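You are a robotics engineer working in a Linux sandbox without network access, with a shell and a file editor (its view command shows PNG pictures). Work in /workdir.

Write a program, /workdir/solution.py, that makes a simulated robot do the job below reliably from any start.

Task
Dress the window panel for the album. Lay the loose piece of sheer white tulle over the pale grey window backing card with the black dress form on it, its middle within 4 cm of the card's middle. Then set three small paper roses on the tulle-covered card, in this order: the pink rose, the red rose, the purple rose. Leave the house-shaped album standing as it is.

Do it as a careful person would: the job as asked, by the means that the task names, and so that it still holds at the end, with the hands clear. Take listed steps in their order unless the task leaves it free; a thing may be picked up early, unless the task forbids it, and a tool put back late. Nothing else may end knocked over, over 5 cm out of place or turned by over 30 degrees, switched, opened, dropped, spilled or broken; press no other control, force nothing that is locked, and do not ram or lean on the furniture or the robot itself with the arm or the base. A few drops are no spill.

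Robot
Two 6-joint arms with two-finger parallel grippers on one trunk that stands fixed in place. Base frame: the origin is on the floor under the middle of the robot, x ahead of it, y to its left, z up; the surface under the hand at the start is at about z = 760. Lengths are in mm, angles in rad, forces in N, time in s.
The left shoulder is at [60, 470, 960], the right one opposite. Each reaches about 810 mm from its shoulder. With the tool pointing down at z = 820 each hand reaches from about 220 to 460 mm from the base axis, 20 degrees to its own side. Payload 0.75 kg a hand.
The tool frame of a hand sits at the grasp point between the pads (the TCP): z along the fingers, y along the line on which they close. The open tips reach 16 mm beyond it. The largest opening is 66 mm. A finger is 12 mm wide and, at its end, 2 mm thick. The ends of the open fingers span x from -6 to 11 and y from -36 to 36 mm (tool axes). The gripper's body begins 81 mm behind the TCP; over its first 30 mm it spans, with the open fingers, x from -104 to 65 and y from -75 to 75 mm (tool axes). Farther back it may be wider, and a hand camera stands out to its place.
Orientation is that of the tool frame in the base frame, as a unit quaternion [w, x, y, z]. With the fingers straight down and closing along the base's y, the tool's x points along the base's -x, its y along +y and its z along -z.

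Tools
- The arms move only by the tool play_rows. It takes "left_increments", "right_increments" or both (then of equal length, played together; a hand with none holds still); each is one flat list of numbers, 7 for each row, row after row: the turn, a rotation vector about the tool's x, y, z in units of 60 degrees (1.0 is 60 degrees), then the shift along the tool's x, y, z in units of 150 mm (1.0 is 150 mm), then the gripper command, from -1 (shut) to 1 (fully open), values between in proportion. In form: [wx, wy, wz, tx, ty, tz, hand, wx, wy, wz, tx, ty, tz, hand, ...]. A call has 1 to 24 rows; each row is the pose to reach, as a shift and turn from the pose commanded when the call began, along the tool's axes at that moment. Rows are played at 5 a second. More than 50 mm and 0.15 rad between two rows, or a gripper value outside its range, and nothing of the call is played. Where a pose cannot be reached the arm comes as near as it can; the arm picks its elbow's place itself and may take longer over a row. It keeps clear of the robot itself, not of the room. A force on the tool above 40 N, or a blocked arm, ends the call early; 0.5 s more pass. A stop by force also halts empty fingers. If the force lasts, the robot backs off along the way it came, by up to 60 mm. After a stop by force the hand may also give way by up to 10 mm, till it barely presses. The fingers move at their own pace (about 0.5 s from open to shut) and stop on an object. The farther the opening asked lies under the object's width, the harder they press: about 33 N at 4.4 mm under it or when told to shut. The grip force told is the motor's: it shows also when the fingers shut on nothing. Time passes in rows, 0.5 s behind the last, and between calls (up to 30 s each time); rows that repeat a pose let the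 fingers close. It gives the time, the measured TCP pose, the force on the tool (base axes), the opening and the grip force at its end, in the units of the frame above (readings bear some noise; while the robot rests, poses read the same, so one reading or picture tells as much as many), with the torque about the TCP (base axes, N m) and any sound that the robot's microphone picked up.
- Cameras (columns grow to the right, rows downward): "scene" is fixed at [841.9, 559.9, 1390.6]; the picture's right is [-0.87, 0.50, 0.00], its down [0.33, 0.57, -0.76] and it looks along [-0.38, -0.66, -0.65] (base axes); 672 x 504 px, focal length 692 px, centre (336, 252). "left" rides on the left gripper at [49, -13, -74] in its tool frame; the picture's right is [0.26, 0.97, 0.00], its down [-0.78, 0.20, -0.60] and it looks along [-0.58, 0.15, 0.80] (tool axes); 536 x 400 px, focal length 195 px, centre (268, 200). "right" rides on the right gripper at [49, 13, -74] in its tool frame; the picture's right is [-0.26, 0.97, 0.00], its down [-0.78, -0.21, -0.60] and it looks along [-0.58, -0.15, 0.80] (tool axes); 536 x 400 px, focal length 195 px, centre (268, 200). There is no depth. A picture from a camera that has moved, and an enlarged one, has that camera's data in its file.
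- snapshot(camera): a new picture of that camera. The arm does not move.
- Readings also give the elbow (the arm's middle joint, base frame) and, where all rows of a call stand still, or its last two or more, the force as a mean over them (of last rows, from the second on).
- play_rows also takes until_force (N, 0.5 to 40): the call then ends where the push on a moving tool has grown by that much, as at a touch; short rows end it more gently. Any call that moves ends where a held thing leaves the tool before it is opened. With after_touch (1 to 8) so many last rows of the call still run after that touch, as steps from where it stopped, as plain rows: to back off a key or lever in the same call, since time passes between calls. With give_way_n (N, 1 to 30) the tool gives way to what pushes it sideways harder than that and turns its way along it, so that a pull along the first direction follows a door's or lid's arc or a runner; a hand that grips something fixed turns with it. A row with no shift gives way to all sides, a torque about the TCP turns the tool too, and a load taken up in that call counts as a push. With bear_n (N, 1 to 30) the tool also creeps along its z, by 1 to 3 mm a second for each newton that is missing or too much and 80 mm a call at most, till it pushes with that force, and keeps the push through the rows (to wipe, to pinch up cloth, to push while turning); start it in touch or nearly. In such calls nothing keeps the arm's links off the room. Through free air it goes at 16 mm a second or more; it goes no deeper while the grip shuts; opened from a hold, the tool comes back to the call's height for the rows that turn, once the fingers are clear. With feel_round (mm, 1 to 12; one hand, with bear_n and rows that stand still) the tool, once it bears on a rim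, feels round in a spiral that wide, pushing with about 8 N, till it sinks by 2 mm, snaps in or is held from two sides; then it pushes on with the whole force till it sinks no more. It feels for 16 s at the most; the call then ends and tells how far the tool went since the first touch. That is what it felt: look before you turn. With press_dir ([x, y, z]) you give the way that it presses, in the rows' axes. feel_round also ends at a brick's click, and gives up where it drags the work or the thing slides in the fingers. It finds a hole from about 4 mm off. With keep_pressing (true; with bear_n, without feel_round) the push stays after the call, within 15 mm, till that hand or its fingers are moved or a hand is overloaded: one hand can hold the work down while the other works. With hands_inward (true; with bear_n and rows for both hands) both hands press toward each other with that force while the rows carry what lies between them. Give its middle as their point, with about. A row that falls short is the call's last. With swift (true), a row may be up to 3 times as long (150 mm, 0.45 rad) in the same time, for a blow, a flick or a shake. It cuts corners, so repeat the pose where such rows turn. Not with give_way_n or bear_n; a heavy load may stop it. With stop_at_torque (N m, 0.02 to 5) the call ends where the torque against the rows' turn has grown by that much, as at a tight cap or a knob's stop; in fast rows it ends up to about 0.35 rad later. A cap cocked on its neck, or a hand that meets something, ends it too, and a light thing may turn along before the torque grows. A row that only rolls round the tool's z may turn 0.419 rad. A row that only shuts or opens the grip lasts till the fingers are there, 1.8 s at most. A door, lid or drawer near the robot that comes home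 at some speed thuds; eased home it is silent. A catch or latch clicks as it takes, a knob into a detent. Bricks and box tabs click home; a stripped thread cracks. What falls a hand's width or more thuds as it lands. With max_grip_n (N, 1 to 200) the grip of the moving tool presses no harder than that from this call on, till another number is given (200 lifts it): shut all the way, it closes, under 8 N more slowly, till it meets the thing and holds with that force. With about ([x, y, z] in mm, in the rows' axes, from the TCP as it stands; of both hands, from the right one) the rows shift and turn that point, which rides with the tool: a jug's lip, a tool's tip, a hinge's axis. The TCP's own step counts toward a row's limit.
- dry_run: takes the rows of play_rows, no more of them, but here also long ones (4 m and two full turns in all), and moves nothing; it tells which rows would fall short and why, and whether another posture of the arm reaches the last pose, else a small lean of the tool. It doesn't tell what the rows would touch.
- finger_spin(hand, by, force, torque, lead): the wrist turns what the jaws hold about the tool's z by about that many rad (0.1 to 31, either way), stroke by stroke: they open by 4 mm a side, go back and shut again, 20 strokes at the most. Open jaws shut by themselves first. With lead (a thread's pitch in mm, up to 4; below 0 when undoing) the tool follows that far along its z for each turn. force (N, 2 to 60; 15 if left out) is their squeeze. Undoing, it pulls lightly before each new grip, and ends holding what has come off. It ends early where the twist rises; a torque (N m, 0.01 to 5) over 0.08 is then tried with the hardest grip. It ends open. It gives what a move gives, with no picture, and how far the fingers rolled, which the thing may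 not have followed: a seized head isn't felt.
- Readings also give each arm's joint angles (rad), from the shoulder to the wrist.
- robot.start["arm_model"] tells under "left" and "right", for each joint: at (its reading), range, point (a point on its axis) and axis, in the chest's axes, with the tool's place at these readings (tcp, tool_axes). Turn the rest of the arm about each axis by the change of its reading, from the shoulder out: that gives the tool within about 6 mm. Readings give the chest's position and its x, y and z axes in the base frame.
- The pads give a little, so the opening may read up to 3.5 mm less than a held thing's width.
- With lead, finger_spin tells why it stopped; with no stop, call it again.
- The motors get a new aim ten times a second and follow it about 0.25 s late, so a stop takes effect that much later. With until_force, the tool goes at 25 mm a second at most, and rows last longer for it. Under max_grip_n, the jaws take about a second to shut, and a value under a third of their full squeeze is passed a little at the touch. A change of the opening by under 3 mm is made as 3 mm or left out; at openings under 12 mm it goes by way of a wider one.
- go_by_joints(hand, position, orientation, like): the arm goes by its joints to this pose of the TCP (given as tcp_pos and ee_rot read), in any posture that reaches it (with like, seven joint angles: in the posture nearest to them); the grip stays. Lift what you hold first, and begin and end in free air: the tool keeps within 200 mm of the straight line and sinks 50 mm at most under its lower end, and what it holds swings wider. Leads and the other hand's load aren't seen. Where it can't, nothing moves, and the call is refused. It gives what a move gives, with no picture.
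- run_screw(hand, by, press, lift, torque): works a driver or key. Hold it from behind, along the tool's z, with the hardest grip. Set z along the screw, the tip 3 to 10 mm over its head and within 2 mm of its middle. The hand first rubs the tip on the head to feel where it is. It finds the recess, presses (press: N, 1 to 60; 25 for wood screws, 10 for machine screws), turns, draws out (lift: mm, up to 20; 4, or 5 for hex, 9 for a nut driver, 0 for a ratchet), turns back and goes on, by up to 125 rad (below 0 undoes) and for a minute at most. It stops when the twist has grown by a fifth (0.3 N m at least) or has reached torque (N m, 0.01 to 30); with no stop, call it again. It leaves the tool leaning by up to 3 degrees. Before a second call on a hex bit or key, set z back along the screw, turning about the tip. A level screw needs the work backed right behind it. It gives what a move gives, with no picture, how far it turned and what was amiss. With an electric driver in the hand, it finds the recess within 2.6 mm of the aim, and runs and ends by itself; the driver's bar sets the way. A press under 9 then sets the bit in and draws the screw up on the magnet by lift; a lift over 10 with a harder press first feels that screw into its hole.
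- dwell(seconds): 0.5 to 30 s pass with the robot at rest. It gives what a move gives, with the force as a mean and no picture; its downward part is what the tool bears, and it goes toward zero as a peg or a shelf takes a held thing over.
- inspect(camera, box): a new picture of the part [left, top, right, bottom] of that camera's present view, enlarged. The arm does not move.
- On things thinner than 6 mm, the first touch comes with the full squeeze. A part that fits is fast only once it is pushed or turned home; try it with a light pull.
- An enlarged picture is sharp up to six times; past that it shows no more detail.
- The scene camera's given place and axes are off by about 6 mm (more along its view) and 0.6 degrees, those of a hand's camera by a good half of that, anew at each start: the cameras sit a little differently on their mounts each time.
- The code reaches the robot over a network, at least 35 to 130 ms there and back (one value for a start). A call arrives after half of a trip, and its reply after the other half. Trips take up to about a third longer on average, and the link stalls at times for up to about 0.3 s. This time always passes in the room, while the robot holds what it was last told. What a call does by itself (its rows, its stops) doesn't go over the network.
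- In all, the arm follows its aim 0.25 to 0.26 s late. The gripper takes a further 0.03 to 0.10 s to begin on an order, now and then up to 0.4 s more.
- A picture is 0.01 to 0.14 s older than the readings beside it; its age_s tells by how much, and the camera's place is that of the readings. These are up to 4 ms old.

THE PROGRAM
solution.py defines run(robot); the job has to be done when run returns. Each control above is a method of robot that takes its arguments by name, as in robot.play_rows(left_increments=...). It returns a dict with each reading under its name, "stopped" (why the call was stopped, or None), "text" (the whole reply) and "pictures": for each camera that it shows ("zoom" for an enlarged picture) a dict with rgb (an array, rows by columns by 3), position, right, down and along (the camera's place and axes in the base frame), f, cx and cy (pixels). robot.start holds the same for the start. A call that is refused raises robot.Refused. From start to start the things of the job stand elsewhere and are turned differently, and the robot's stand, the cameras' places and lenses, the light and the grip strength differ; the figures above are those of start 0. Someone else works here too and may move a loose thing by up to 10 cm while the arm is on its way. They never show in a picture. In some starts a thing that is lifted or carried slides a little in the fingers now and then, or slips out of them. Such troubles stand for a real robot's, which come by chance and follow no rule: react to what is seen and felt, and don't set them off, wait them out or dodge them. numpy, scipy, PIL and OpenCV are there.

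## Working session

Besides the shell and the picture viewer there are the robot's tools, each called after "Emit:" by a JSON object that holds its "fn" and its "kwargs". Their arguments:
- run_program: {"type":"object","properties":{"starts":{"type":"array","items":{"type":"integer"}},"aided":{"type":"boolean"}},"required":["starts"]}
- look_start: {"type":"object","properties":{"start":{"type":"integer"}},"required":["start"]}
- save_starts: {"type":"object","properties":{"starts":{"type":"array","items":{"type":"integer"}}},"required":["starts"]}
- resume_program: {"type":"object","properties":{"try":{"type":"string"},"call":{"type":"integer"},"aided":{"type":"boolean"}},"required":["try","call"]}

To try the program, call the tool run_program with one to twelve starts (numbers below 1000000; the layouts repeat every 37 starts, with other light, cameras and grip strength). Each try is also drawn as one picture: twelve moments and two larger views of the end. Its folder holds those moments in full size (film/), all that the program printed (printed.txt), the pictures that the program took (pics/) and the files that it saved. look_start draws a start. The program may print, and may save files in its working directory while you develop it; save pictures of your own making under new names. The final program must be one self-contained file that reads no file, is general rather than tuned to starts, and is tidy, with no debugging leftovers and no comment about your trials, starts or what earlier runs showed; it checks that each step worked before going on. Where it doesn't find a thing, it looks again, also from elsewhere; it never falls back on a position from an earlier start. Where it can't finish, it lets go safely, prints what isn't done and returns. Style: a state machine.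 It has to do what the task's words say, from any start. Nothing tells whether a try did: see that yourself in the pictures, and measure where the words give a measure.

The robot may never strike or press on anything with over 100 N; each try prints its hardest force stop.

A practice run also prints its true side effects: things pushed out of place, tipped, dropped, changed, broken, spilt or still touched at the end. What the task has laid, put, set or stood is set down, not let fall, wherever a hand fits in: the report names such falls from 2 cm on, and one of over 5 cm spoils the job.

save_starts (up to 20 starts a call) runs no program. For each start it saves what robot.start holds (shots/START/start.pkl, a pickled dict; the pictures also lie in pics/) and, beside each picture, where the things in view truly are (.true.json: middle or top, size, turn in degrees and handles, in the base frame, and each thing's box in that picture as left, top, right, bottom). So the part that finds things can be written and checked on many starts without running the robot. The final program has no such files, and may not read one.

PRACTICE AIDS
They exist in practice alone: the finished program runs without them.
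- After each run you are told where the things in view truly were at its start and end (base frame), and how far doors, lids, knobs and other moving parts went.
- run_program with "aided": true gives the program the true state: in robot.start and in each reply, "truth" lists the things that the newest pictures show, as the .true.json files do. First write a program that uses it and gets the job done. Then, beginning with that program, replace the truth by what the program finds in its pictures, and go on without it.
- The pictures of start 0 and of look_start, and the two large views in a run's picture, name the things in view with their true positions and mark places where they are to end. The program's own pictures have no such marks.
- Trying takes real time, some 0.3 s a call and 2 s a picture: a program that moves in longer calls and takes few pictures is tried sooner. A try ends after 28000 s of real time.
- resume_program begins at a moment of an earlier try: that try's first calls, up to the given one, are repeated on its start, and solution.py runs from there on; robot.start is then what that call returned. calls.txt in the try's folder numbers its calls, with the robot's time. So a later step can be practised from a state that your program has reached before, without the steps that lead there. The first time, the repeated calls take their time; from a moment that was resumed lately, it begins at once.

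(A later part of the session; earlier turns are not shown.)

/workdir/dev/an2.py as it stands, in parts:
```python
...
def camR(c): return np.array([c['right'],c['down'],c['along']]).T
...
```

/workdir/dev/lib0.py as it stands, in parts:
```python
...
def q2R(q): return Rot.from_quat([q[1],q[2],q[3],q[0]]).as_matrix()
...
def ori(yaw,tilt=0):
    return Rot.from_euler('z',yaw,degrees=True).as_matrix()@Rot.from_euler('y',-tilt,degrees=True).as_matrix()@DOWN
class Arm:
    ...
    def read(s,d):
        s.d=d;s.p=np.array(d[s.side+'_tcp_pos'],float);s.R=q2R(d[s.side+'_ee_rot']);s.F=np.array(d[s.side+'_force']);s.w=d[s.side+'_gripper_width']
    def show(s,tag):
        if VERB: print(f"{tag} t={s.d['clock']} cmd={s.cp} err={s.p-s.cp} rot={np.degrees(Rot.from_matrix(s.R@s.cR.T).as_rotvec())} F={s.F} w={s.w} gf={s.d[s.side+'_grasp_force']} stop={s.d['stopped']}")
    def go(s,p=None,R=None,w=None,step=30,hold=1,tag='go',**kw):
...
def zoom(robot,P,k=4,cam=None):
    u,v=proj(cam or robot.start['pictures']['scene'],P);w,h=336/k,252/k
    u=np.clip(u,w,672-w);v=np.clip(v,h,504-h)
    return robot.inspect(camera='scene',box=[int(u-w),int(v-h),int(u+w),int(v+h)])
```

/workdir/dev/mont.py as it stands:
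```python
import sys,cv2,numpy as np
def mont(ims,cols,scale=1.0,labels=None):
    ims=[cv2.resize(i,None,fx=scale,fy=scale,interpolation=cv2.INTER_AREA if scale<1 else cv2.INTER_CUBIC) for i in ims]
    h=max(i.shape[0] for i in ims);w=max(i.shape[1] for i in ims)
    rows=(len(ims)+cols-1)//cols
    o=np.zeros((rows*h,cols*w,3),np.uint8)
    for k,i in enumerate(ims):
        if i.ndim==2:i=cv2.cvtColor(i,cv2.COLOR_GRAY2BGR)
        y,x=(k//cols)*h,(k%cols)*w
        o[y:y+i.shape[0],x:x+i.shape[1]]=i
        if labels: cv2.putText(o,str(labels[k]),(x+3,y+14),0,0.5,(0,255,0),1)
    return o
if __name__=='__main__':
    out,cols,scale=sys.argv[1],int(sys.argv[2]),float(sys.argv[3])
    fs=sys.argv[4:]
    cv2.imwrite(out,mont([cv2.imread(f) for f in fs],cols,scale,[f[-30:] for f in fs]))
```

```bash
cd /workdir; sed -i 's/^        print(f"{tag} t=/        if VERB: print(f"{tag} t=/; s/^DOWN=/VERB=False\nDOWN=/' dev/lib0.py; cat > dev/e2.py <<'E'
def run(robot):
    a=Arm(robot,'left'); L=[]
    def rec(d,tag):
        e={k:v for k,v in d.items() if k not in('text',)}; e['cp']=a.cp.copy(); e['cR']=a.cR.copy(); e['tag']=tag; L.append(e)
    rec(robot.start,'start')
    rec(a.go([330,400,950],ori(-30)),'far')
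    rec(robot.snapshot(camera='scene'),'scene')
    rec(zoom(robot,[430,30,761],2),'zoom')
    for t in robot.start['truth']:
        if t['name']=='paper rose': rec(zoom(robot,t['centre'],6),'rose')
    for p,y,t in [([330,120,900],-40,0),([400,100,900],-40,0),([330,20,880],0,0),([330,20,880],-90,0),([304,17,830],-60,0),([304,17,830],-60,25),([304,17,830],-30,25),([304,17,830],0,25),([304,17,830],0,0),([380,30,830],-45,20),([450,40,830],-48,35),([420,200,830],-40,30),([420,200,830],-70,10),([330,200,860],-40,0),([330,280,830],-80,25),([560,230,850],-90,25)]:
        rec(a.go(np.array(p)+[0,0,30],ori(y,t)),'far')
        if y in(-60,): rec(robot.snapshot(camera='left'),'pic')
        rec(a.go(p),'down')
        rec(robot.snapshot(camera='left'),'pic')
        if y in(-60,-48):
            rec(a.go(np.array(p)+[0,0,40]),'up')
            rec(robot.snapshot(camera='left'),'pic')
    a.go([450,40,850],ori(-48,35))
    for w in (50,40,30,20,0):
        rec(a.go(w=w,hold=3),'w');rec(robot.snapshot(camera='left'),'pic')
    pickle.dump(L,open('log.pkl','wb'))
E
cat dev/lib0.py dev/e2.py > solution.py
```

```text
(no output)
```

Emit:
{"fn": "run_program", "kwargs": {"starts": [21,15,11], "aided": true}}

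```text
start 21: the program ran to its end; ended at 66 s after 73 calls; force stops 0; side effects: none; picture: runs/006_start21/film.png
truly, at the start (base frame, mm): tulle piece middle [304.0, 17.0, 763.0], its own corners [[258.0, 71.0, 760.0], [266.0, -36.0, 760.0], [348.0, -36.0, 760.0], [340.0, 71.0, 760.0]], 100% lying open; window backing top [467.0, 22.0, 763.0], turned -92.0 degrees; paper rose middle [340.0, 215.0, 764.0], turned 113.0 degrees; paper rose middle [568.0, 324.0, 764.0], turned -54.0 degrees; paper rose middle [397.0, 228.0, 764.0], turned -57.0 degrees; mini album middle [645.0, -120.0, 865.0], turned 94.0 degrees; window backing middle [467.0, 22.0, 762.0], turned -90.0 degrees; craft mat top [527.0, -68.0, 761.0], turned -90.0 degrees; dotted album page middle [643.0, -121.0, 850.0], turned to 1.4 degrees (shut 0.0, open 255.0); flowered album page middle [661.0, -123.0, 850.0], turned to 9.3 degrees (shut 0.0, open 255.0); small tulle bow middle [691.0, -80.0, 969.0], its own corners [[699.0, -104.0, 994.0], [698.0, -83.0, 998.0], [699.0, -59.0, 994.0], [698.0, -114.0, 986.0]], 23% lying open; striped album page middle [666.0, -126.0, 847.0], turned to 7.9 degrees (shut 0.0, open 255.0); large tulle bow middle [687.0, -171.0, 955.0], its own corners [[691.0, -113.0, 946.0], [690.0, -183.0, 977.0], [693.0, -199.0, 923.0], [685.0, -224.0, 931.0]], 33% lying open; album cover middle [697.0, -125.0, 859.0], turned to 24.3 degrees (shut 0.0, open 255.0); card tag middle [758.0, 230.0, 761.0], turned -92.0 degrees; card tag middle [763.0, 306.0, 761.0], turned -86.0 degrees
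truly, at the end (base frame, mm): tulle piece middle [304.0, 17.0, 763.0], its own corners [[258.0, 71.0, 760.0], [266.0, -36.0, 760.0], [348.0, -36.0, 760.0], [340.0, 71.0, 760.0]], 100% lying open; window backing top [467.0, 22.0, 763.0], turned -92.0 degrees; paper rose middle [340.0, 215.0, 764.0], turned 113.0 degrees; paper rose middle [568.0, 324.0, 764.0], turned -54.0 degrees; paper rose middle [397.0, 228.0, 764.0], turned -57.0 degrees; mini album middle [645.0, -120.0, 865.0], turned 94.0 degrees; window backing middle [467.0, 22.0, 762.0], turned -90.0 degrees; craft mat top [527.0, -68.0, 761.0], turned -90.0 degrees; dotted album page middle [643.0, -121.0, 850.0], turned to 1.4 degrees (shut 0.0, open 255.0); flowered album page middle [661.0, -123.0, 850.0], turned to 9.3 degrees (shut 0.0, open 255.0); striped album page middle [666.0, -126.0, 847.0], turned to 7.9 degrees (shut 0.0, open 255.0); small tulle bow middle [691.0, -80.0, 969.0], its own corners [[699.0, -104.0, 994.0], [698.0, -83.0, 998.0], [699.0, -59.0, 994.0], [698.0, -114.0, 986.0]], 23% lying open; album cover middle [697.0, -125.0, 859.0], turned to 24.3 degrees (shut 0.0, open 255.0); card tag middle [762.0, 155.0, 761.0], turned -87.0 degrees; card tag middle [758.0, 230.0, 761.0], turned -92.0 degrees; large tulle bow middle [687.0, -171.0, 955.0], its own corners [[691.0, -113.0, 946.0], [690.0, -183.0, 977.0], [693.0, -199.0, 923.0], [685.0, -224.0, 931.0]], 33% lying open
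truly, parts that move: dotted album page turns from 0 (shut) to 255 (open) degrees: 1.4 at the start, 1.4 to 1.4 on the way, 1.4 at the end; flowered album page turns from 0 (shut) to 255 (open) degrees: 9.3 at the start, 9.3 to 9.3 on the way, 9.3 at the end; striped album page turns from 0 (shut) to 255 (open) degrees: 7.9 at the start, 7.9 to 7.9 on the way, 7.9 at the end; album cover turns from 0 (shut) to 255 (open) degrees: 24.3 at the start, 24.3 to 24.3 on the way, 24.3 at the end; small tulle bow knot turns from 0 (shut) to 188 (open) degrees: -0.1 at the start, -0.1 to -0.1 on the way, -0.1 at the end; large tulle bow knot turns from 0 (shut) to 188 (open) degrees: -0.3 at the start, -0.3 to -0.3 on the way, -0.3 at the end

start 15: the program ran to its end; ended at 65 s after 73 calls; force stops 0; side effects: none; picture: runs/006_start15/film.png
truly, at the start (base frame, mm): tulle piece middle [304.0, 17.0, 763.0], its own corners [[258.0, 71.0, 760.0], [266.0, -36.0, 760.0], [348.0, -36.0, 760.0], [340.0, 71.0, 760.0]], 100% lying open; window backing top [467.0, 22.0, 763.0], turned -92.0 degrees; paper rose middle [343.0, 167.0, 764.0], turned -48.0 degrees; paper rose middle [514.0, 346.0, 764.0], turned -9.0 degrees; paper rose middle [388.0, 292.0, 764.0], turned -123.0 degrees; mini album middle [529.0, -200.0, 866.0], turned 20.0 degrees; large tulle bow knot middle [493.0, -244.0, 954.0], turned to -0.2 degrees (shut 0.0, open 188.0); large tulle bow middle [492.0, -253.0, 956.0], its own corners [[549.0, -241.0, 946.0], [481.0, -259.0, 978.0], [467.0, -267.0, 923.0], [440.0, -266.0, 932.0]], 33% lying open; dotted album page middle [528.0, -199.0, 850.0], turned to 2.8 degrees (shut 0.0, open 255.0); flowered album page middle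 [531.0, -216.0, 850.0], turned to 9.6 degrees (shut 0.0, open 255.0); striped album page middle [529.0, -222.0, 847.0], turned to 8.4 degrees (shut 0.0, open 255.0); album cover middle [539.0, -252.0, 860.0], turned to 24.8 degrees (shut 0.0, open 255.0); small tulle bow knot middle [580.0, -228.0, 954.0], turned to -0.1 degrees (shut 0.0, open 188.0); small tulle bow middle [580.0, -232.0, 969.0], its own corners [[560.0, -246.0, 995.0], [579.0, -239.0, 999.0], [603.0, -234.0, 994.0], [549.0, -248.0, 987.0]], 23% lying open; craft mat top [527.0, -68.0, 761.0], turned -90.0 degrees; window backing middle [467.0, 22.0, 762.0], turned -90.0 degrees
truly, at the end (base frame, mm): tulle piece middle [304.0, 17.0, 763.0], its own corners [[258.0, 71.0, 760.0], [266.0, -36.0, 760.0], [348.0, -36.0, 760.0], [340.0, 71.0, 760.0]], 100% lying open; window backing top [467.0, 22.0, 763.0], turned -92.0 degrees; paper rose middle [343.0, 167.0, 764.0], turned -48.0 degrees; paper rose middle [514.0, 346.0, 764.0], turned -9.0 degrees; paper rose middle [388.0, 292.0, 764.0], turned -123.0 degrees; mini album middle [529.0, -200.0, 866.0], turned 20.0 degrees; window backing middle [467.0, 22.0, 762.0], turned -90.0 degrees; large tulle bow knot middle [493.0, -244.0, 954.0], turned to -0.2 degrees (shut 0.0, open 188.0); large tulle bow middle [492.0, -253.0, 956.0], its own corners [[549.0, -241.0, 946.0], [481.0, -259.0, 978.0], [467.0, -267.0, 923.0], [440.0, -266.0, 932.0]], 33% lying open; craft mat top [527.0, -68.0, 761.0], turned -90.0 degrees; dotted album page middle [528.0, -199.0, 850.0], turned to 2.8 degrees (shut 0.0, open 255.0); flowered album page middle [531.0, -216.0, 850.0], turned to 9.6 degrees (shut 0.0, open 255.0); striped album page middle [529.0,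 -222.0, 847.0], turned to 8.4 degrees (shut 0.0, open 255.0); album cover middle [539.0, -252.0, 860.0], turned to 24.8 degrees (shut 0.0, open 255.0); small tulle bow knot middle [580.0, -228.0, 954.0], turned to -0.1 degrees (shut 0.0, open 188.0); small tulle bow middle [580.0, -232.0, 969.0], its own corners [[560.0, -246.0, 995.0], [579.0, -239.0, 999.0], [603.0, -234.0, 994.0], [549.0, -248.0, 987.0]], 23% lying open
truly, parts that move: large tulle bow knot turns from 0 (shut) to 188 (open) degrees: -0.2 at the start, -0.2 to -0.2 on the way, -0.2 at the end; dotted album page turns from 0 (shut) to 255 (open) degrees: 2.8 at the start, 2.8 to 2.8 on the way, 2.8 at the end; flowered album page turns from 0 (shut) to 255 (open) degrees: 9.6 at the start, 9.6 to 9.6 on the way, 9.6 at the end; striped album page turns from 0 (shut) to 255 (open) degrees: 8.4 at the start, 8.4 to 8.4 on the way, 8.4 at the end; album cover turns from 0 (shut) to 255 (open) degrees: 24.8 at the start, 24.8 to 24.8 on the way, 24.8 at the end; small tulle bow knot turns from 0 (shut) to 188 (open) degrees: -0.1 at the start, -0.1 to -0.1 on the way, -0.1 at the end

start 11: the program ran to its end; ended at 70 s after 73 calls; force stops 0; side effects: none; picture: runs/006_start11/film.png
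truly, at the start (base frame, mm): tulle piece middle [304.0, 17.0, 763.0], its own corners [[258.0, 71.0, 760.0], [266.0, -36.0, 760.0], [348.0, -36.0, 760.0], [340.0, 71.0, 760.0]], 100% lying open; window backing top [467.0, 22.0, 763.0], turned -92.0 degrees; paper rose middle [408.0, 325.0, 764.0], turned -45.0 degrees; paper rose middle [650.0, 285.0, 764.0], turned 154.0 degrees; paper rose middle [322.0, 127.0, 764.0], turned -143.0 degrees; mini album middle [561.0, -200.0, 866.0], turned -124.0 degrees; small tulle bow middle [501.0, -204.0, 969.0], its own corners [[509.0, -180.0, 995.0], [498.0, -197.0, 999.0], [481.0, -215.0, 994.0], [516.0, -172.0, 987.0]], 22% lying open; small tulle bow knot middle [504.0, -207.0, 954.0], turned to -0.2 degrees (shut 0.0, open 188.0); album cover middle [523.0, -164.0, 860.0], turned to 24.8 degrees (shut 0.0, open 255.0); large tulle bow middle [560.0, -135.0, 956.0], its own corners [[521.0, -178.0, 946.0], [566.0, -124.0, 978.0], [573.0, -109.0, 923.0], [595.0, -95.0, 932.0]], 33% lying open; large tulle bow knot middle [565.0, -144.0, 954.0], turned to -0.2 degrees (shut 0.0, open 188.0); striped album page middle [548.0, -182.0, 847.0], turned to 8.5 degrees (shut 0.0, open 255.0); flowered album page middle [550.0, -188.0, 850.0], turned to 9.6 degrees (shut 0.0, open 255.0); dotted album page middle [563.0, -200.0, 850.0], turned to 2.8 degrees (shut 0.0, open 255.0); card tag middle [577.0, -149.0, 825.0], turned -134.0 degrees; craft mat top [527.0, -68.0, 761.0], turned -90.0 degrees
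truly, at the end (base frame, mm): tulle piece middle [304.0, 17.0, 763.0], its own corners [[258.0, 71.0, 760.0], [266.0, -36.0, 760.0], [348.0, -36.0, 760.0], [340.0, 71.0, 760.0]], 100% lying open; window backing top [467.0, 22.0, 763.0], turned -92.0 degrees; paper rose middle [408.0, 325.0, 764.0], turned -45.0 degrees; paper rose middle [650.0, 285.0, 764.0], turned 154.0 degrees; paper rose middle [322.0, 127.0, 764.0], turned -143.0 degrees; mini album middle [561.0, -200.0, 866.0], turned -124.0 degrees; window backing middle [467.0, 22.0, 762.0], turned -90.0 degrees; small tulle bow middle [501.0, -204.0, 969.0], its own corners [[509.0, -180.0, 995.0], [498.0, -197.0, 999.0], [481.0, -215.0, 994.0], [516.0, -172.0, 987.0]], 22% lying open; small tulle bow knot middle [504.0, -207.0, 954.0], turned to -0.2 degrees (shut 0.0, open 188.0); album cover middle [523.0, -164.0, 860.0], turned to 24.8 degrees (shut 0.0, open 255.0); large tulle bow middle [560.0, -135.0, 956.0], its own corners [[521.0, -178.0, 946.0], [566.0, -124.0, 978.0], [573.0, -109.0, 923.0], [595.0, -95.0, 932.0]], 33% lying open; large tulle bow knot middle [565.0, -144.0, 954.0], turned to -0.2 degrees (shut 0.0, open 188.0); craft mat top [527.0, -68.0, 761.0], turned -90.0 degrees; striped album page middle [548.0, -182.0, 847.0], turned to 8.5 degrees (shut 0.0, open 255.0); flowered album page middle [550.0, -188.0, 850.0], turned to 9.6 degrees (shut 0.0, open 255.0); dotted album page middle [563.0, -200.0, 850.0], turned to 2.8 degrees (shut 0.0, open 255.0)
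truly, parts that move: small tulle bow knot turns from 0 (shut) to 188 (open) degrees: -0.2 at the start, -0.2 to -0.2 on the way, -0.2 at the end; album cover turns from 0 (shut) to 255 (open) degrees: 24.8 at the start, 24.8 to 24.8 on the way, 24.8 at the end; large tulle bow knot turns from 0 (shut) to 188 (open) degrees: -0.2 at the start, -0.2 to -0.2 on the way, -0.2 at the end; striped album page turns from 0 (shut) to 255 (open) degrees: 8.5 at the start, 8.5 to 8.5 on the way, 8.5 at the end; flowered album page turns from 0 (shut) to 255 (open) degrees: 9.6 at the start, 9.6 to 9.6 on the way, 9.6 at the end; dotted album page turns from 0 (shut) to 255 (open) degrees: 2.8 at the start, 2.8 to 2.8 on the way, 2.8 at the end
```

```bash
cd /workdir; cat > dev/an4.py <<'E'
from an2 import *
from mont import mont
def ortho(c,x0,x1,y0,y1,res,z=761):
    X,Y=np.meshgrid(np.arange(x1,x0,-res),np.arange(y1,y0,-res),indexing='ij');v=(np.stack([X,Y,X*0+z],-1)-c['position'])@camR(c)
    zz=np.maximum(v[...,2],1);return cv2.remap(c['rgb'][...,::-1].copy(),np.float32(c['cx']-.5+c['f']*v[...,0]/zz),np.float32(c['cy']-.5+c['f']*v[...,1]/zz),cv2.INTER_CUBIC)
if __name__=='__main__':
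    A=[];B=[]
    for s in (21,15,11):
        L=pickle.load(open(f'runs/006_start{s}/log.pkl','rb'))
        for e in L:
            if e['tag']=='zoom' and s==15: A.append(ortho(e['pictures']['zoom'],397,537,-48,92,.25,763))
            if e['tag']=='scene' and s!=15: A.append(ortho(e['pictures']['scene'],150,850,-300,400,1.25))
            if e['tag']=='rose': B.append(e['pictures']['zoom']['rgb'][159:345,243:429,::-1].copy())
    a=mont(A,3);b=mont(B,9);cv2.imwrite('dev/m1.png',np.vstack([a[:,:b.shape[1]],b]))
E
python3 dev/an4.py
```

```text
(no output)
```

View /workdir/dev/m1.png

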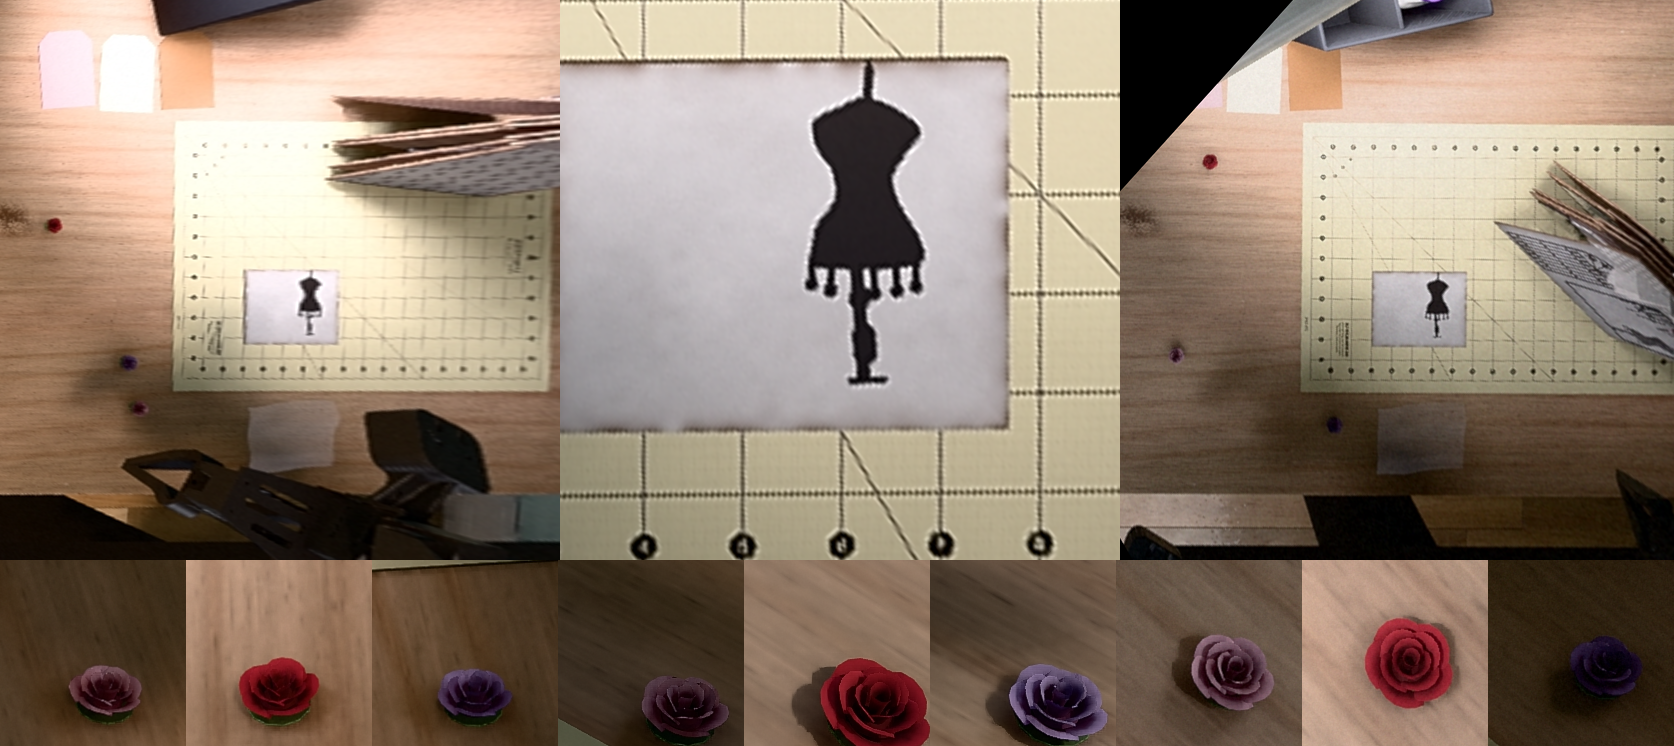

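```bash
cd /workdir; mkdir -p src; cat > src/a_head.py <<'E'
"""Dress the window panel: lay the tulle over the card, then set the pink, red and purple roses on it."""
import cv2
import numpy as np
from scipy.optimize import least_squares
from scipy.spatial.transform import Rotation

TABLE_Z = 760.0
CARD_Z = TABLE_Z + 3.0
CARD_SIZE = np.array([92.0, 116.0])
TULLE_SIZE = np.array([82.0, 108.0])
ROSE_WIDTH = 20.5
ROSE_Z = 5.5
ROSE_ORDER = ("pink", "red", "purple")
FULL_OPENING = 66.0


# ---------------------------------------------------------------- geometry

def turn(vector):
    return Rotation.from_rotvec(vector).as_matrix()


def turn_vector(matrix):
    return Rotation.from_matrix(matrix).as_rotvec()


def plane_turn(angle):
    return np.array([[np.cos(angle), -np.sin(angle)], [np.sin(angle), np.cos(angle)]])


def wrap(angle):
    return (angle + np.pi) % (2 * np.pi) - np.pi


def norm(vectors):
    return np.linalg.norm(vectors, axis=-1)


def at_height(xy, z):
    xy = np.asarray(xy, float)[..., :2]
    return np.concatenate([xy, np.full(xy.shape[:-1] + (1,), float(z))], axis=-1)


def tool_axes(heading, lean):
    """Fingers pointing down and leaning toward the heading, with a level closing line."""
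    return turn([0, 0, heading]) @ turn([0, -lean, 0]) @ np.diag([-1.0, 1.0, -1.0])


def blur(image, sigma):
    return cv2.GaussianBlur(np.float32(image), (0, 0), sigma)


def masked_blur(image, mask, sigma):
    weight = np.float32(mask)
    total = np.maximum(blur(weight, sigma), 1e-4)
    if image.ndim == 3:
        weight, total = weight[..., None], total[..., None]
    return blur(image * weight, sigma) / total


def disc(radius):
    size = 2 * int(round(radius)) + 1
    return cv2.getStructuringElement(cv2.MORPH_ELLIPSE, (size, size))


def grow(mask, radius):
    return cv2.dilate(np.uint8(mask), disc(radius)) > 0


class Grid:
    """A square raster on the table: rows run along the base's x, columns along its y."""

    def __init__(self, centre, half, step):
        self.step = step
        self.size = 2 * int(round(half / step)) + 1
        self.origin = np.asarray(centre, float)[:2] - step * (self.size // 2)
        self.xy = self.place(np.moveaxis(np.indices((self.size, self.size)), 0, -1))

    def place(self, cell):
        return self.origin + self.step * np.asarray(cell, float)

    def cell(self, xy):
        return (np.asarray(xy, float)[..., :2] - self.origin) / self.step


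class View:
    """A picture with its camera. `hidden` marks the pixels that show the robot itself."""

    def __init__(self, picture):
        self.rgb = np.ascontiguousarray(picture["rgb"])
        self.position = np.array(picture["position"], float)
        axes = np.array([picture["right"], picture["down"], picture["along"]], float).T
        self.axes = Rotation.from_matrix(axes).as_matrix()
        self.focal = float(picture["f"])
        self.centre = np.array([picture["cx"], picture["cy"]], float) - 0.5
        self.hidden = np.zeros(self.rgb.shape[:2], bool)

    def project(self, points, pose=None):
        position, axes = pose or (self.position, self.axes)
        local = (np.asarray(points, float) - position) @ axes
        return self.centre + self.focal * local[..., :2] / np.maximum(local[..., 2:], 1e-2)

    def rays(self, pixels, axes=None):
        local = at_height((np.asarray(pixels, float) - self.centre) / self.focal, 1.0)
        return local @ (self.axes if axes is None else axes).T

    def ground(self, pixels, z, pose=None):
        position, axes = pose or (self.position, self.axes)
        rays = self.rays(pixels, axes)
        return position + rays * (z - position[2]) / np.minimum(rays[..., 2:], -1e-3)

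    def from_above(self, grid, z):
        """The picture redrawn on the grid: colours, where they are valid, and mm per pixel."""
        pixels = np.float32(np.clip(self.project(at_height(grid.xy, z)), -1e4, 1e4))
        along_x, along_y = (np.gradient(pixels, axis=axis) / grid.step for axis in (0, 1))
        area = np.abs(along_x[..., 0] * along_y[..., 1] - along_x[..., 1] * along_y[..., 0])
        coarseness = np.maximum(norm(along_x), norm(along_y)) / np.maximum(area, 1e-6)
        colours = cv2.remap(blur(self.rgb, 0.6), pixels, None, cv2.INTER_LINEAR)
        valid = cv2.remap(np.uint8(~self.hidden) * 255, pixels, None, cv2.INTER_LINEAR) == 255
        return colours, valid, coarseness
E
cat > src/b_card.py <<'E'


# ---------------------------------------------------------------- finding the card

FORM_OFFSET = -22.7
FORM_PROFILE = [(46, 1.1), (37, 1.3), (31, 12.5), (28, 13.5), (22, 10), (15, 7), (10, 8), (3, 12.5),
                (-5, 14), (-8, 14), (-8.1, 2.2), (-33, 2.2), (-33.1, 5), (-35, 5)]


def drawn(outline, angle, half, step):
    """A filled outline (mm), turned by the angle, on a raster of the given half size."""
    size = 2 * int(half / step) + 1
    cells = np.asarray(outline, float) @ plane_turn(angle).T / step + size // 2
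    canvas = np.zeros((3 * size, 3 * size), np.float32)
    cv2.fillPoly(canvas, [np.int32(np.round((3 * cells[:, ::-1] + 1) * 16))], 1.0, shift=4)
    return cv2.resize(canvas, (size, size), interpolation=cv2.INTER_AREA)


def rectangle(size):
    return np.array([[1, 1], [1, -1], [-1, -1], [-1, 1]]) * np.asarray(size) / 2


def correlate(image, kernel):
    return cv2.filter2D(np.float32(image), -1, np.float32(kernel), borderType=cv2.BORDER_CONSTANT)


def masked_match(image, valid, pattern, window, noise, least_seen):
    """Normalised correlation with the pattern, over the valid part of its window."""
    weight = np.float32(valid)
    count = np.maximum(correlate(weight, window), 1.0)
    mean_image = correlate(weight * image, window) / count
    mean_pattern = correlate(weight, window * pattern) / count
    cross = correlate(weight * image, window * pattern) / count - mean_image * mean_pattern
    spread_image = np.maximum(correlate(weight * image ** 2, window) / count - mean_image ** 2, 0)
    spread_pattern = np.maximum(correlate(weight, window * pattern ** 2) / count - mean_pattern ** 2, 1e-4)
    score = cross / np.sqrt((spread_image + noise ** 2) * spread_pattern)
    seen = np.minimum(count / window.sum(), correlate(weight, window * pattern) / (window * pattern).sum())
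    return np.where(seen > least_seen, score, 0.0)


def find_card(view, near, reach, angles=np.radians(np.arange(0, 360, 10))):
    """Middle, angle and match score of the card, found by the dress form printed on it."""
    form = [(u, FORM_OFFSET + v) for u, v in FORM_PROFILE]
    form += [(u, FORM_OFFSET - v) for u, v in reversed(FORM_PROFILE)]
    surround = rectangle([88, 66]) + [0, FORM_OFFSET + 4]
    best = (np.asarray(near, float)[:2], 0.0, 0.0)
    for step, half in ((3.0, reach + 80), (1.0, 90)):
        grid = Grid(best[0], half, step)
        colours, valid, _ = view.from_above(grid, CARD_Z)
        grey = colours.mean(axis=2)
        paper = cv2.morphologyEx(grey, cv2.MORPH_CLOSE, disc(20 / step))
        ink = blur((paper - grey) / (paper + 20), 1.0)
        best = (best[0], 0.0, 0.0)
        for angle in angles:
            pattern = blur(drawn(form, angle, 75, step), 1.0)
            score = masked_match(ink, valid, pattern, drawn(surround, angle, 75, step), 0.06, 0.55)
            cell = np.unravel_index(score.argmax(), score.shape)
            if score[cell] > best[2]:
                best = (grid.place(cell), wrap(angle), float(score[cell]))
        angles = best[1] + np.radians(np.arange(-7.5, 8, 1.5))
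    return best
E
cat > dev/common.py <<'E'
import sys,glob,pickle,json,time
sys.path.insert(0,'/workdir/dev')
exec(compile(''.join(open(f).read() for f in sorted(glob.glob('/workdir/src/*.py'))),'sol','exec'))
from mont import mont
np.set_printoptions(precision=2,suppress=True,linewidth=170)
def things(s):
    T={}
    for c in ['scene','left','right']:
        for t in json.load(open(f'/workdir/shots/{s}/pics/000_{c}.true.json'))['things']:
            T[(t['name'],tuple(t.get('centre',t.get('top'))))]=t
    return T
def start(s): return pickle.load(open(f'/workdir/shots/{s}/start.pkl','rb'))
STARTS=sorted(int(x.split('/')[-1]) for x in glob.glob('/workdir/shots/*'))
def show(im):
    im=np.uint8(np.clip(im,0,255));im=im[::-1,::-1]
    return (im[...,::-1] if im.ndim==3 else cv2.cvtColor(im.copy(),cv2.COLOR_GRAY2BGR)).copy()
E
cat > dev/t_card.py <<'E'
from common import *
o=[]
for s in STARTS:
    d=start(s);v=View(d['pictures']['scene']);t=time.time();c,a,sc=find_card(v,[430,0],600)
    tc=[k[1] for k in things(s) if k[0]=='window backing']
    o.append(f"{s}:{(c-(tc[0][:2] if tc else [467,22])).round()} {np.degrees(a):.0f} {sc:.2f}")
print(' | '.join(o),time.time()-t)
E
python3 dev/t_card.py
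```

```text
0:[ 2. -1.] 0 0.94 | 1:[-7. -4.] 0 0.94 | 2:[-8. -7.] 45 0.95 | 3:[-1.  9.] 0 0.95 | 4:[ 0. -1.] -2 0.95 | 5:[ 3. -1.] 0 0.95 | 6:[-5. -1.] 2 0.93 | 7:[  0. -17.] -45 0.92 | 8:[ 24. -48.] 178 0.87 | 9:[-1. -3.] -2 0.94 | 10:[ 6. -4.] 0 0.94 | 11:[-1.  6.] -2 0.94 | 12:[-4. -7.] 0 0.95 | 13:[-1.  7.] -2 0.94 | 14:[-1.  5.] -46 0.94 | 15:[ 9. 17.] 0 0.94 | 16:[-5.  9.] 0 0.94 | 17:[ 9. -9.] 0 0.95 | 18:[-279.  679.] -64 0.63 | 19:[-13.  -3.] 0 0.95 | 20:[4. 3.] 0 0.95 | 21:[ 1. 17.] 0 0.92 | 22:[5. 1.] 0 0.93 | 23:[-1. -3.] 0 0.95 | 24:[4. 1.] -2 0.94 | 25:[-15.  -1.] 0 0.93 | 26:[ 9. -5.] 0 0.94 | 27:[10. -9.] 2 0.94 | 28:[13. -3.] 0 0.94 | 29:[ 8. -4.] 0 0.94 | 30:[ 5. -2.] 0 0.94 | 31:[ 7. -6.] 0 0.92 | 32:[-6. -3.] 45 0.93 | 33:[-10.  -2.] 0 0.94 | 34:[ 9. -8.] 0 0.94 | 35:[4. 6.] 0 0.94 | 36:[-3. 10.] 0 0.95 | 37:[-13.  -2.] 0 0.94 | 39:[-2. -9.] 45 0.94 | 76:[ 5. 17.] 45 0.93 1.708080530166626
```

```bash
cd /workdir; python3 - <<'E'
s=open('src/b_card.py').read()
s=s.replace("(1.0, 90)):","(1.0, 110)):").replace("        angles = best[1] + np.radians(np.arange(-7.5, 8, 1.5))\n","        angles = best[1] + np.radians(np.add.outer([0, 180], np.arange(-7.5, 8, 1.5))).ravel()\n")
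open('src/b_card.py','w').write(s)
E
cat > src/c_match.py <<'E'


# ---------------------------------------------------------------- matching two views of the table

def table_texture(view, grid, sigma):
    colours, valid, coarseness = view.from_above(grid, TABLE_Z + 1)
    valid &= coarseness < 2.5 * sigma
    shade = np.log(colours.mean(axis=2) + 25)
    cells = sigma / grid.step
    return masked_blur(shade, valid, cells) - masked_blur(shade, valid, 4 * cells), valid


def common_points(first, second, grid, reach, sigma):
    """Pixels of the two views that show the same spot of the table, searched within the reach (mm)."""
    texture_a, valid_a = table_texture(first, grid, sigma)
    texture_b, valid_b = table_texture(second, grid, sigma)
    texture_b = np.float32(texture_b * valid_b)
    half, span = int(15 / grid.step), int(np.ceil(reach / grid.step))
    usable = cv2.erode(np.uint8(valid_a & valid_b), np.ones((2 * half + 1,) * 2, np.uint8)) > 0
    edge = half + span
    cells_a, cells_b = [], []
    for row in range(edge, grid.size - edge, half):
        for col in range(edge, grid.size - edge, half):
            patch = texture_a[row - half:row + half + 1, col - half:col + half + 1]
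            if not usable[row, col] or patch.std() < 0.003:
                continue
            area = texture_b[row - edge:row + edge + 1, col - edge:col + edge + 1]
            score = cv2.matchTemplate(area, patch, cv2.TM_CCOEFF_NORMED)
            i, j = np.unravel_index(score.argmax(), score.shape)
            if score[i, j] < 0.7 or not (0 < i < 2 * span and 0 < j < 2 * span):
                continue
            peak = score[i - 1:i + 2, j - 1:j + 2]
            slope = np.array([peak[2, 1] - peak[0, 1], peak[1, 2] - peak[1, 0]]) / 2
            skew = (peak[0, 2] + peak[2, 0] - peak[0, 0] - peak[2, 2]) / 4
            bend = np.array([[2 * peak[1, 1] - peak[0, 1] - peak[2, 1], skew],
                             [skew, 2 * peak[1, 1] - peak[1, 0] - peak[1, 2]]])
            weak, strong = np.linalg.eigvalsh(bend)
            if weak > 0.15 * strong:
                cells_a.append((row, col))
                cells_b.append((row + i - span, col + j - span) + np.linalg.solve(bend, slope))
    spots = [at_height(grid.place(np.reshape(cells, (-1, 2))), TABLE_Z + 1) for cells in (cells_a, cells_b)]
    return first.project(spots[0]), second.project(spots[1])
E
cat > dev/t_reg.py <<'E'
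from common import *
from an1 import Kin,q2R
for s in (21,15,11):
    L=pickle.load(open(f'runs/006_start{s}/log.pkl','rb'))
    S=View([e for e in L if e['tag']=='zoom'][0]['pictures']['zoom'])
    c,a,sc=find_card(S,[467,22],50);S.position[:2]-=c-[467,22]
    OB=[];x=np.zeros(6)
    for e in L[1:]:
        if 'left_ee_rot' in e: last=e
        if 'left' not in e['pictures'] or last['tag']=='w': continue
        v=View(e['pictures']['left']);p=np.array(last['left_tcp_pos']);p0,A0=v.position.copy(),v.axes.copy()
        v.hidden=grow(cv2.morphologyEx(np.uint8(v.rgb.max(2)<60),cv2.MORPH_OPEN,disc(9)),4)
        pose=lambda x,p=p,p0=p0,A0=A0:(p+x[3:]+turn(x[:3])@(p0-p),turn(x[:3])@A0)
        v.position,v.axes=pose(x)
        cc,aa,sc=find_card(v,[467,22],50,np.radians([-10,0,10]))
        pri=np.r_[[.05]*3,[8]*3]
        if sc>.75 and not OB:
            loc=np.array([[30,-22.7],[-30,-22.7]]);px=v.project(at_height(cc+loc@plane_turn(aa).T,763));W=at_height([467,22]+loc@plane_turn(a).T,763)
            x=least_squares(lambda y:np.r_[(v.project(W,pose(y))-px).ravel(),(y-x)/pri],x).x
        for reach,sg in((11,3),(8,2),(5,1.5),(4,1.5)):
            v.position,v.axes=pose(x)
            pa,pb=common_points(S,v,Grid([467,22],220,1.0),reach,sg)
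            W=S.ground(pa,761);oc=(abs(W[:,0]-467)<46)&(abs(W[:,1]-22)<58);W[oc]=S.ground(pa[oc],763)
            r=least_squares(lambda y:np.r_[(v.project(W,pose(y))-pb).ravel()/(reach/8),(y-x)/pri],x,loss='cauchy');x=r.x
        OB.append(dict(q=np.array(last['left_joint angles'])[[0,1,3,4,5,6]],x=x,pa=pa,pb=pb,oc=oc,v=v,pose=pose,p=p,R=q2R(last['left_ee_rot']),tag=last['tag']))
    n=len(OB)
    def res(z):
        sp=(S.position+z[-3:],turn(z[-6:-3])@S.axes);o=[z[-6:-3]/.01,z[-3:]/8,(S.ground(S.project(np.array([[467,22,763.],[567,22,763]])),763,sp)[:,:2]-[[467,22],[567,22]]).ravel()*[5,5,0,5]]
        for i,b in enumerate(OB):
            W=np.where(b['oc'][:,None],S.ground(b['pa'],763,sp),S.ground(b['pa'],761,sp));o+= [(b['v'].project(W,b['pose'](z[6*i:6*i+6]))-b['pb']).ravel()/.4,z[6*i:6*i+6]/pri/3]
        return np.concatenate(o)
    r=least_squares(res,np.r_[np.concatenate([b['x'] for b in OB]),np.zeros(6)],loss='cauchy',x_scale=np.tile(pri,n+1),max_nfev=30)
    print(s,'scene',np.degrees(r.x[-6:-3]),r.x[-3:],'med',np.median(abs(r.fun))*.4)
    for i,b in enumerate(OB):
        b['x']=r.x[6*i:6*i+6]
        if s!=15:print(b['tag'][:2],b['q'],np.degrees(b['x'][:3]).round(1),b['x'][3:].round(1),len(b['pa']))
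    pickle.dump([dict(q=b['q'],x=b['x'],p=b['p'],R=b['R'],n=len(b['pa'])) for b in OB],open(f'dev/poses{s}.pkl','wb'))
E
python3 dev/t_reg.py
```

```text
21 scene [-0.38  0.37 -0.49] [16.94 34.34 13.73] med 0.11157703279367581
do [0.91 0.36 1.57 0.   1.19 0.21] [-3.6  3.3  1.2] [-9.3  4.8  6. ] 244
do [0.83 0.56 1.25 0.   1.31 0.13] [-3.9  3.1  0.7] [-6.7  4.   6.2] 219
do [ 1.03  0.67  1.15 -0.01  1.32  1.02] [-3.6  3.9  0.6] [-10.1   2.9   5.8] 201
do [ 1.    0.68  1.14 -0.01  1.31 -0.26] [-3.3  3.6  0.7] [-7.7  3.4  5.5] 218
fa [ 1.08  0.68  1.2  -0.01  1.25  0.28] [-3.1  4.   0.9] [-9.6  3.7  5.3] 240
do [ 1.08  0.72  1.24 -0.01  1.18  0.28] [-3.   3.8  1.3] [-9.4  3.5  4.6] 233
up [ 1.08  0.71  1.21 -0.01  1.26  0.28] [-3.1  4.   1.2] [-10.1   3.4   5.2] 245
fa [ 1.13  0.5   1.68 -0.27  0.6   0.53] [-2.1  3.2  2.3] [-4.9  8.3  2.4] 152
do [ 1.13  0.51  1.7  -0.29  0.53  0.56] [-2.   3.   2.4] [-4.1  8.6  2.2] 130
up [ 1.13  0.48  1.69 -0.26  0.62  0.52] [-2.1  3.3  2.2] [-5.2  8.2  2.7] 158
do [ 1.21  0.59  1.56 -0.52  0.78  1.27] [-1.9  4.7  1.7] [-7.4 10.6  0.3] 71
do [ 1.24  0.7   1.34 -0.5   1.1   1.73] [-1.9  4.4  1.5] [-11.6   7.9  -3.2] 49
do [ 1.08  0.72  1.23 -0.01  1.17  1.33] [-3.3  3.8  1.3] [-10.9   2.2   4.6] 117
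do [ 0.99  0.58  1.54 -0.24  0.7   0.61] [-2.6  3.   2. ] [-4.7  7.9  1.8] 130
do [ 0.87  0.56  1.69 -0.53  0.33  0.74] [-2.5  2.4  2.6] [ 1.5 12.6  1.6] 137
up [ 0.87  0.52  1.69 -0.42  0.41  0.62] [-2.6  2.4  2.4] [ 0.3 11.9  2.5] 145
do [ 0.76  0.22  2.26 -0.85  0.21  1.1 ] [-2.2  1.8  3.2] [-2.6 17.1  1.3] 66
do [ 0.65  0.3   2.    0.09  0.66 -0.39] [-3.2  1.5  2.8] [-1.2  9.5  3.6] 109
do [ 0.88  0.19  2.02 -0.01  0.91  0.43] [-3.1  2.7  2.4] [-9.9  6.6  4.6] 85
do [ 0.62 -0.05  2.61  0.88  0.28 -1.36] [-1.3  0.7  3. ] [-21.7  19.4   6.3] 5
do [ 0.25  0.46  1.71  0.54  0.81 -1.42] [-2.5  0.7  1. ] [-9.6 38.6 13.6] 3
15 scene [-0.31  0.66 -0.35] [89.53 59.77 92.87] med 0.16806667242986606
11 scene [-0.06  0.45 -0.19] [38.79 26.55 59.68] med 0.11769777413361737
do [ 0.92  0.37  1.58 -0.01  1.18  0.22] [-3.5  3.   1. ] [-21.1   9.5  24.7] 188
do [ 0.83  0.57  1.25 -0.01  1.31  0.14] [-3.7  2.9  0.6] [-15.4   7.5  25. ] 209
do [ 1.03  0.67  1.14 -0.01  1.32  1.03] [-2.9  3.3  0.5] [-19.4  -2.4  25.1] 223
do [ 0.99  0.71  1.05 -0.03  1.39 -0.28] [-3.4  3.6  0.3] [-19.1   7.   24.3] 231
fa [ 1.08  0.73  1.11 -0.03  1.33  0.26] [-3.1  3.7  0.6] [-23.4   2.5  23.2] 193
do [ 1.08  0.76  1.16 -0.03  1.25  0.26] [-3.   3.5  0.9] [-23.5   2.   20.7] 160
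up [ 1.08  0.76  1.11 -0.03  1.34  0.26] [-3.1  3.6  0.8] [-23.5   2.1  21.9] 185
fa [ 1.13  0.52  1.61 -0.24  0.67  0.45] [-2.4  2.9  1.8] [-21.9   8.   16.6] 159
do [ 1.13  0.53  1.64 -0.27  0.59  0.49] [-2.3  2.7  1.9] [-21.1   8.2  15.1] 140
up [ 1.13  0.5   1.62 -0.24  0.68  0.46] [-2.4  2.9  1.7] [-22.1   8.6  16.8] 167
do [ 1.21  0.6   1.52 -0.5   0.83  1.21] [-1.8  4.1  1.9] [-21.8   4.2  14.3] 74
do [ 1.24  0.73  1.29 -0.5   1.15  1.67] [-1.5  3.9  1.4] [-23.3  -1.3  12.5] 86
do [ 1.08  0.76  1.16 -0.03  1.24  1.31] [-2.6  3.2  0.9] [-20.4  -5.1  20.5] 160
do [ 0.99  0.61  1.46 -0.24  0.78  0.57] [-2.7  2.7  1.5] [-17.7   6.2  15.6] 156
do [ 0.87  0.57  1.62 -0.46  0.4   0.62] [-2.6  2.   2. ] [-9.3 13.1 12.2] 143
up [ 0.87  0.54  1.6  -0.38  0.49  0.54] [-2.7  2.2  1.9] [-10.4  12.5  13.8] 160
do [ 0.76  0.21  2.21 -0.66  0.28  0.87] [-2.3  1.3  2.8] [-14.8  23.2  12.2] 82
do [ 0.67  0.31  1.93  0.04  0.74 -0.36] [-3.5  1.9  1.9] [-13.8  20.2  17.5] 128
do [ 0.88  0.21  1.96 -0.03  0.98  0.42] [-3.1  2.4  1.8] [-23.2  12.1  20.6] 124
do [ 0.61 -0.07  2.54  0.61  0.35 -1.1 ] [-7.6  2.7  3.4] [  2.5  -8.6 -17.4] 3
do [ 0.28  0.47  1.61  0.46  0.89 -1.33] [-5.5  6.1  2.3] [16.3 17.3  9.2] 23
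```

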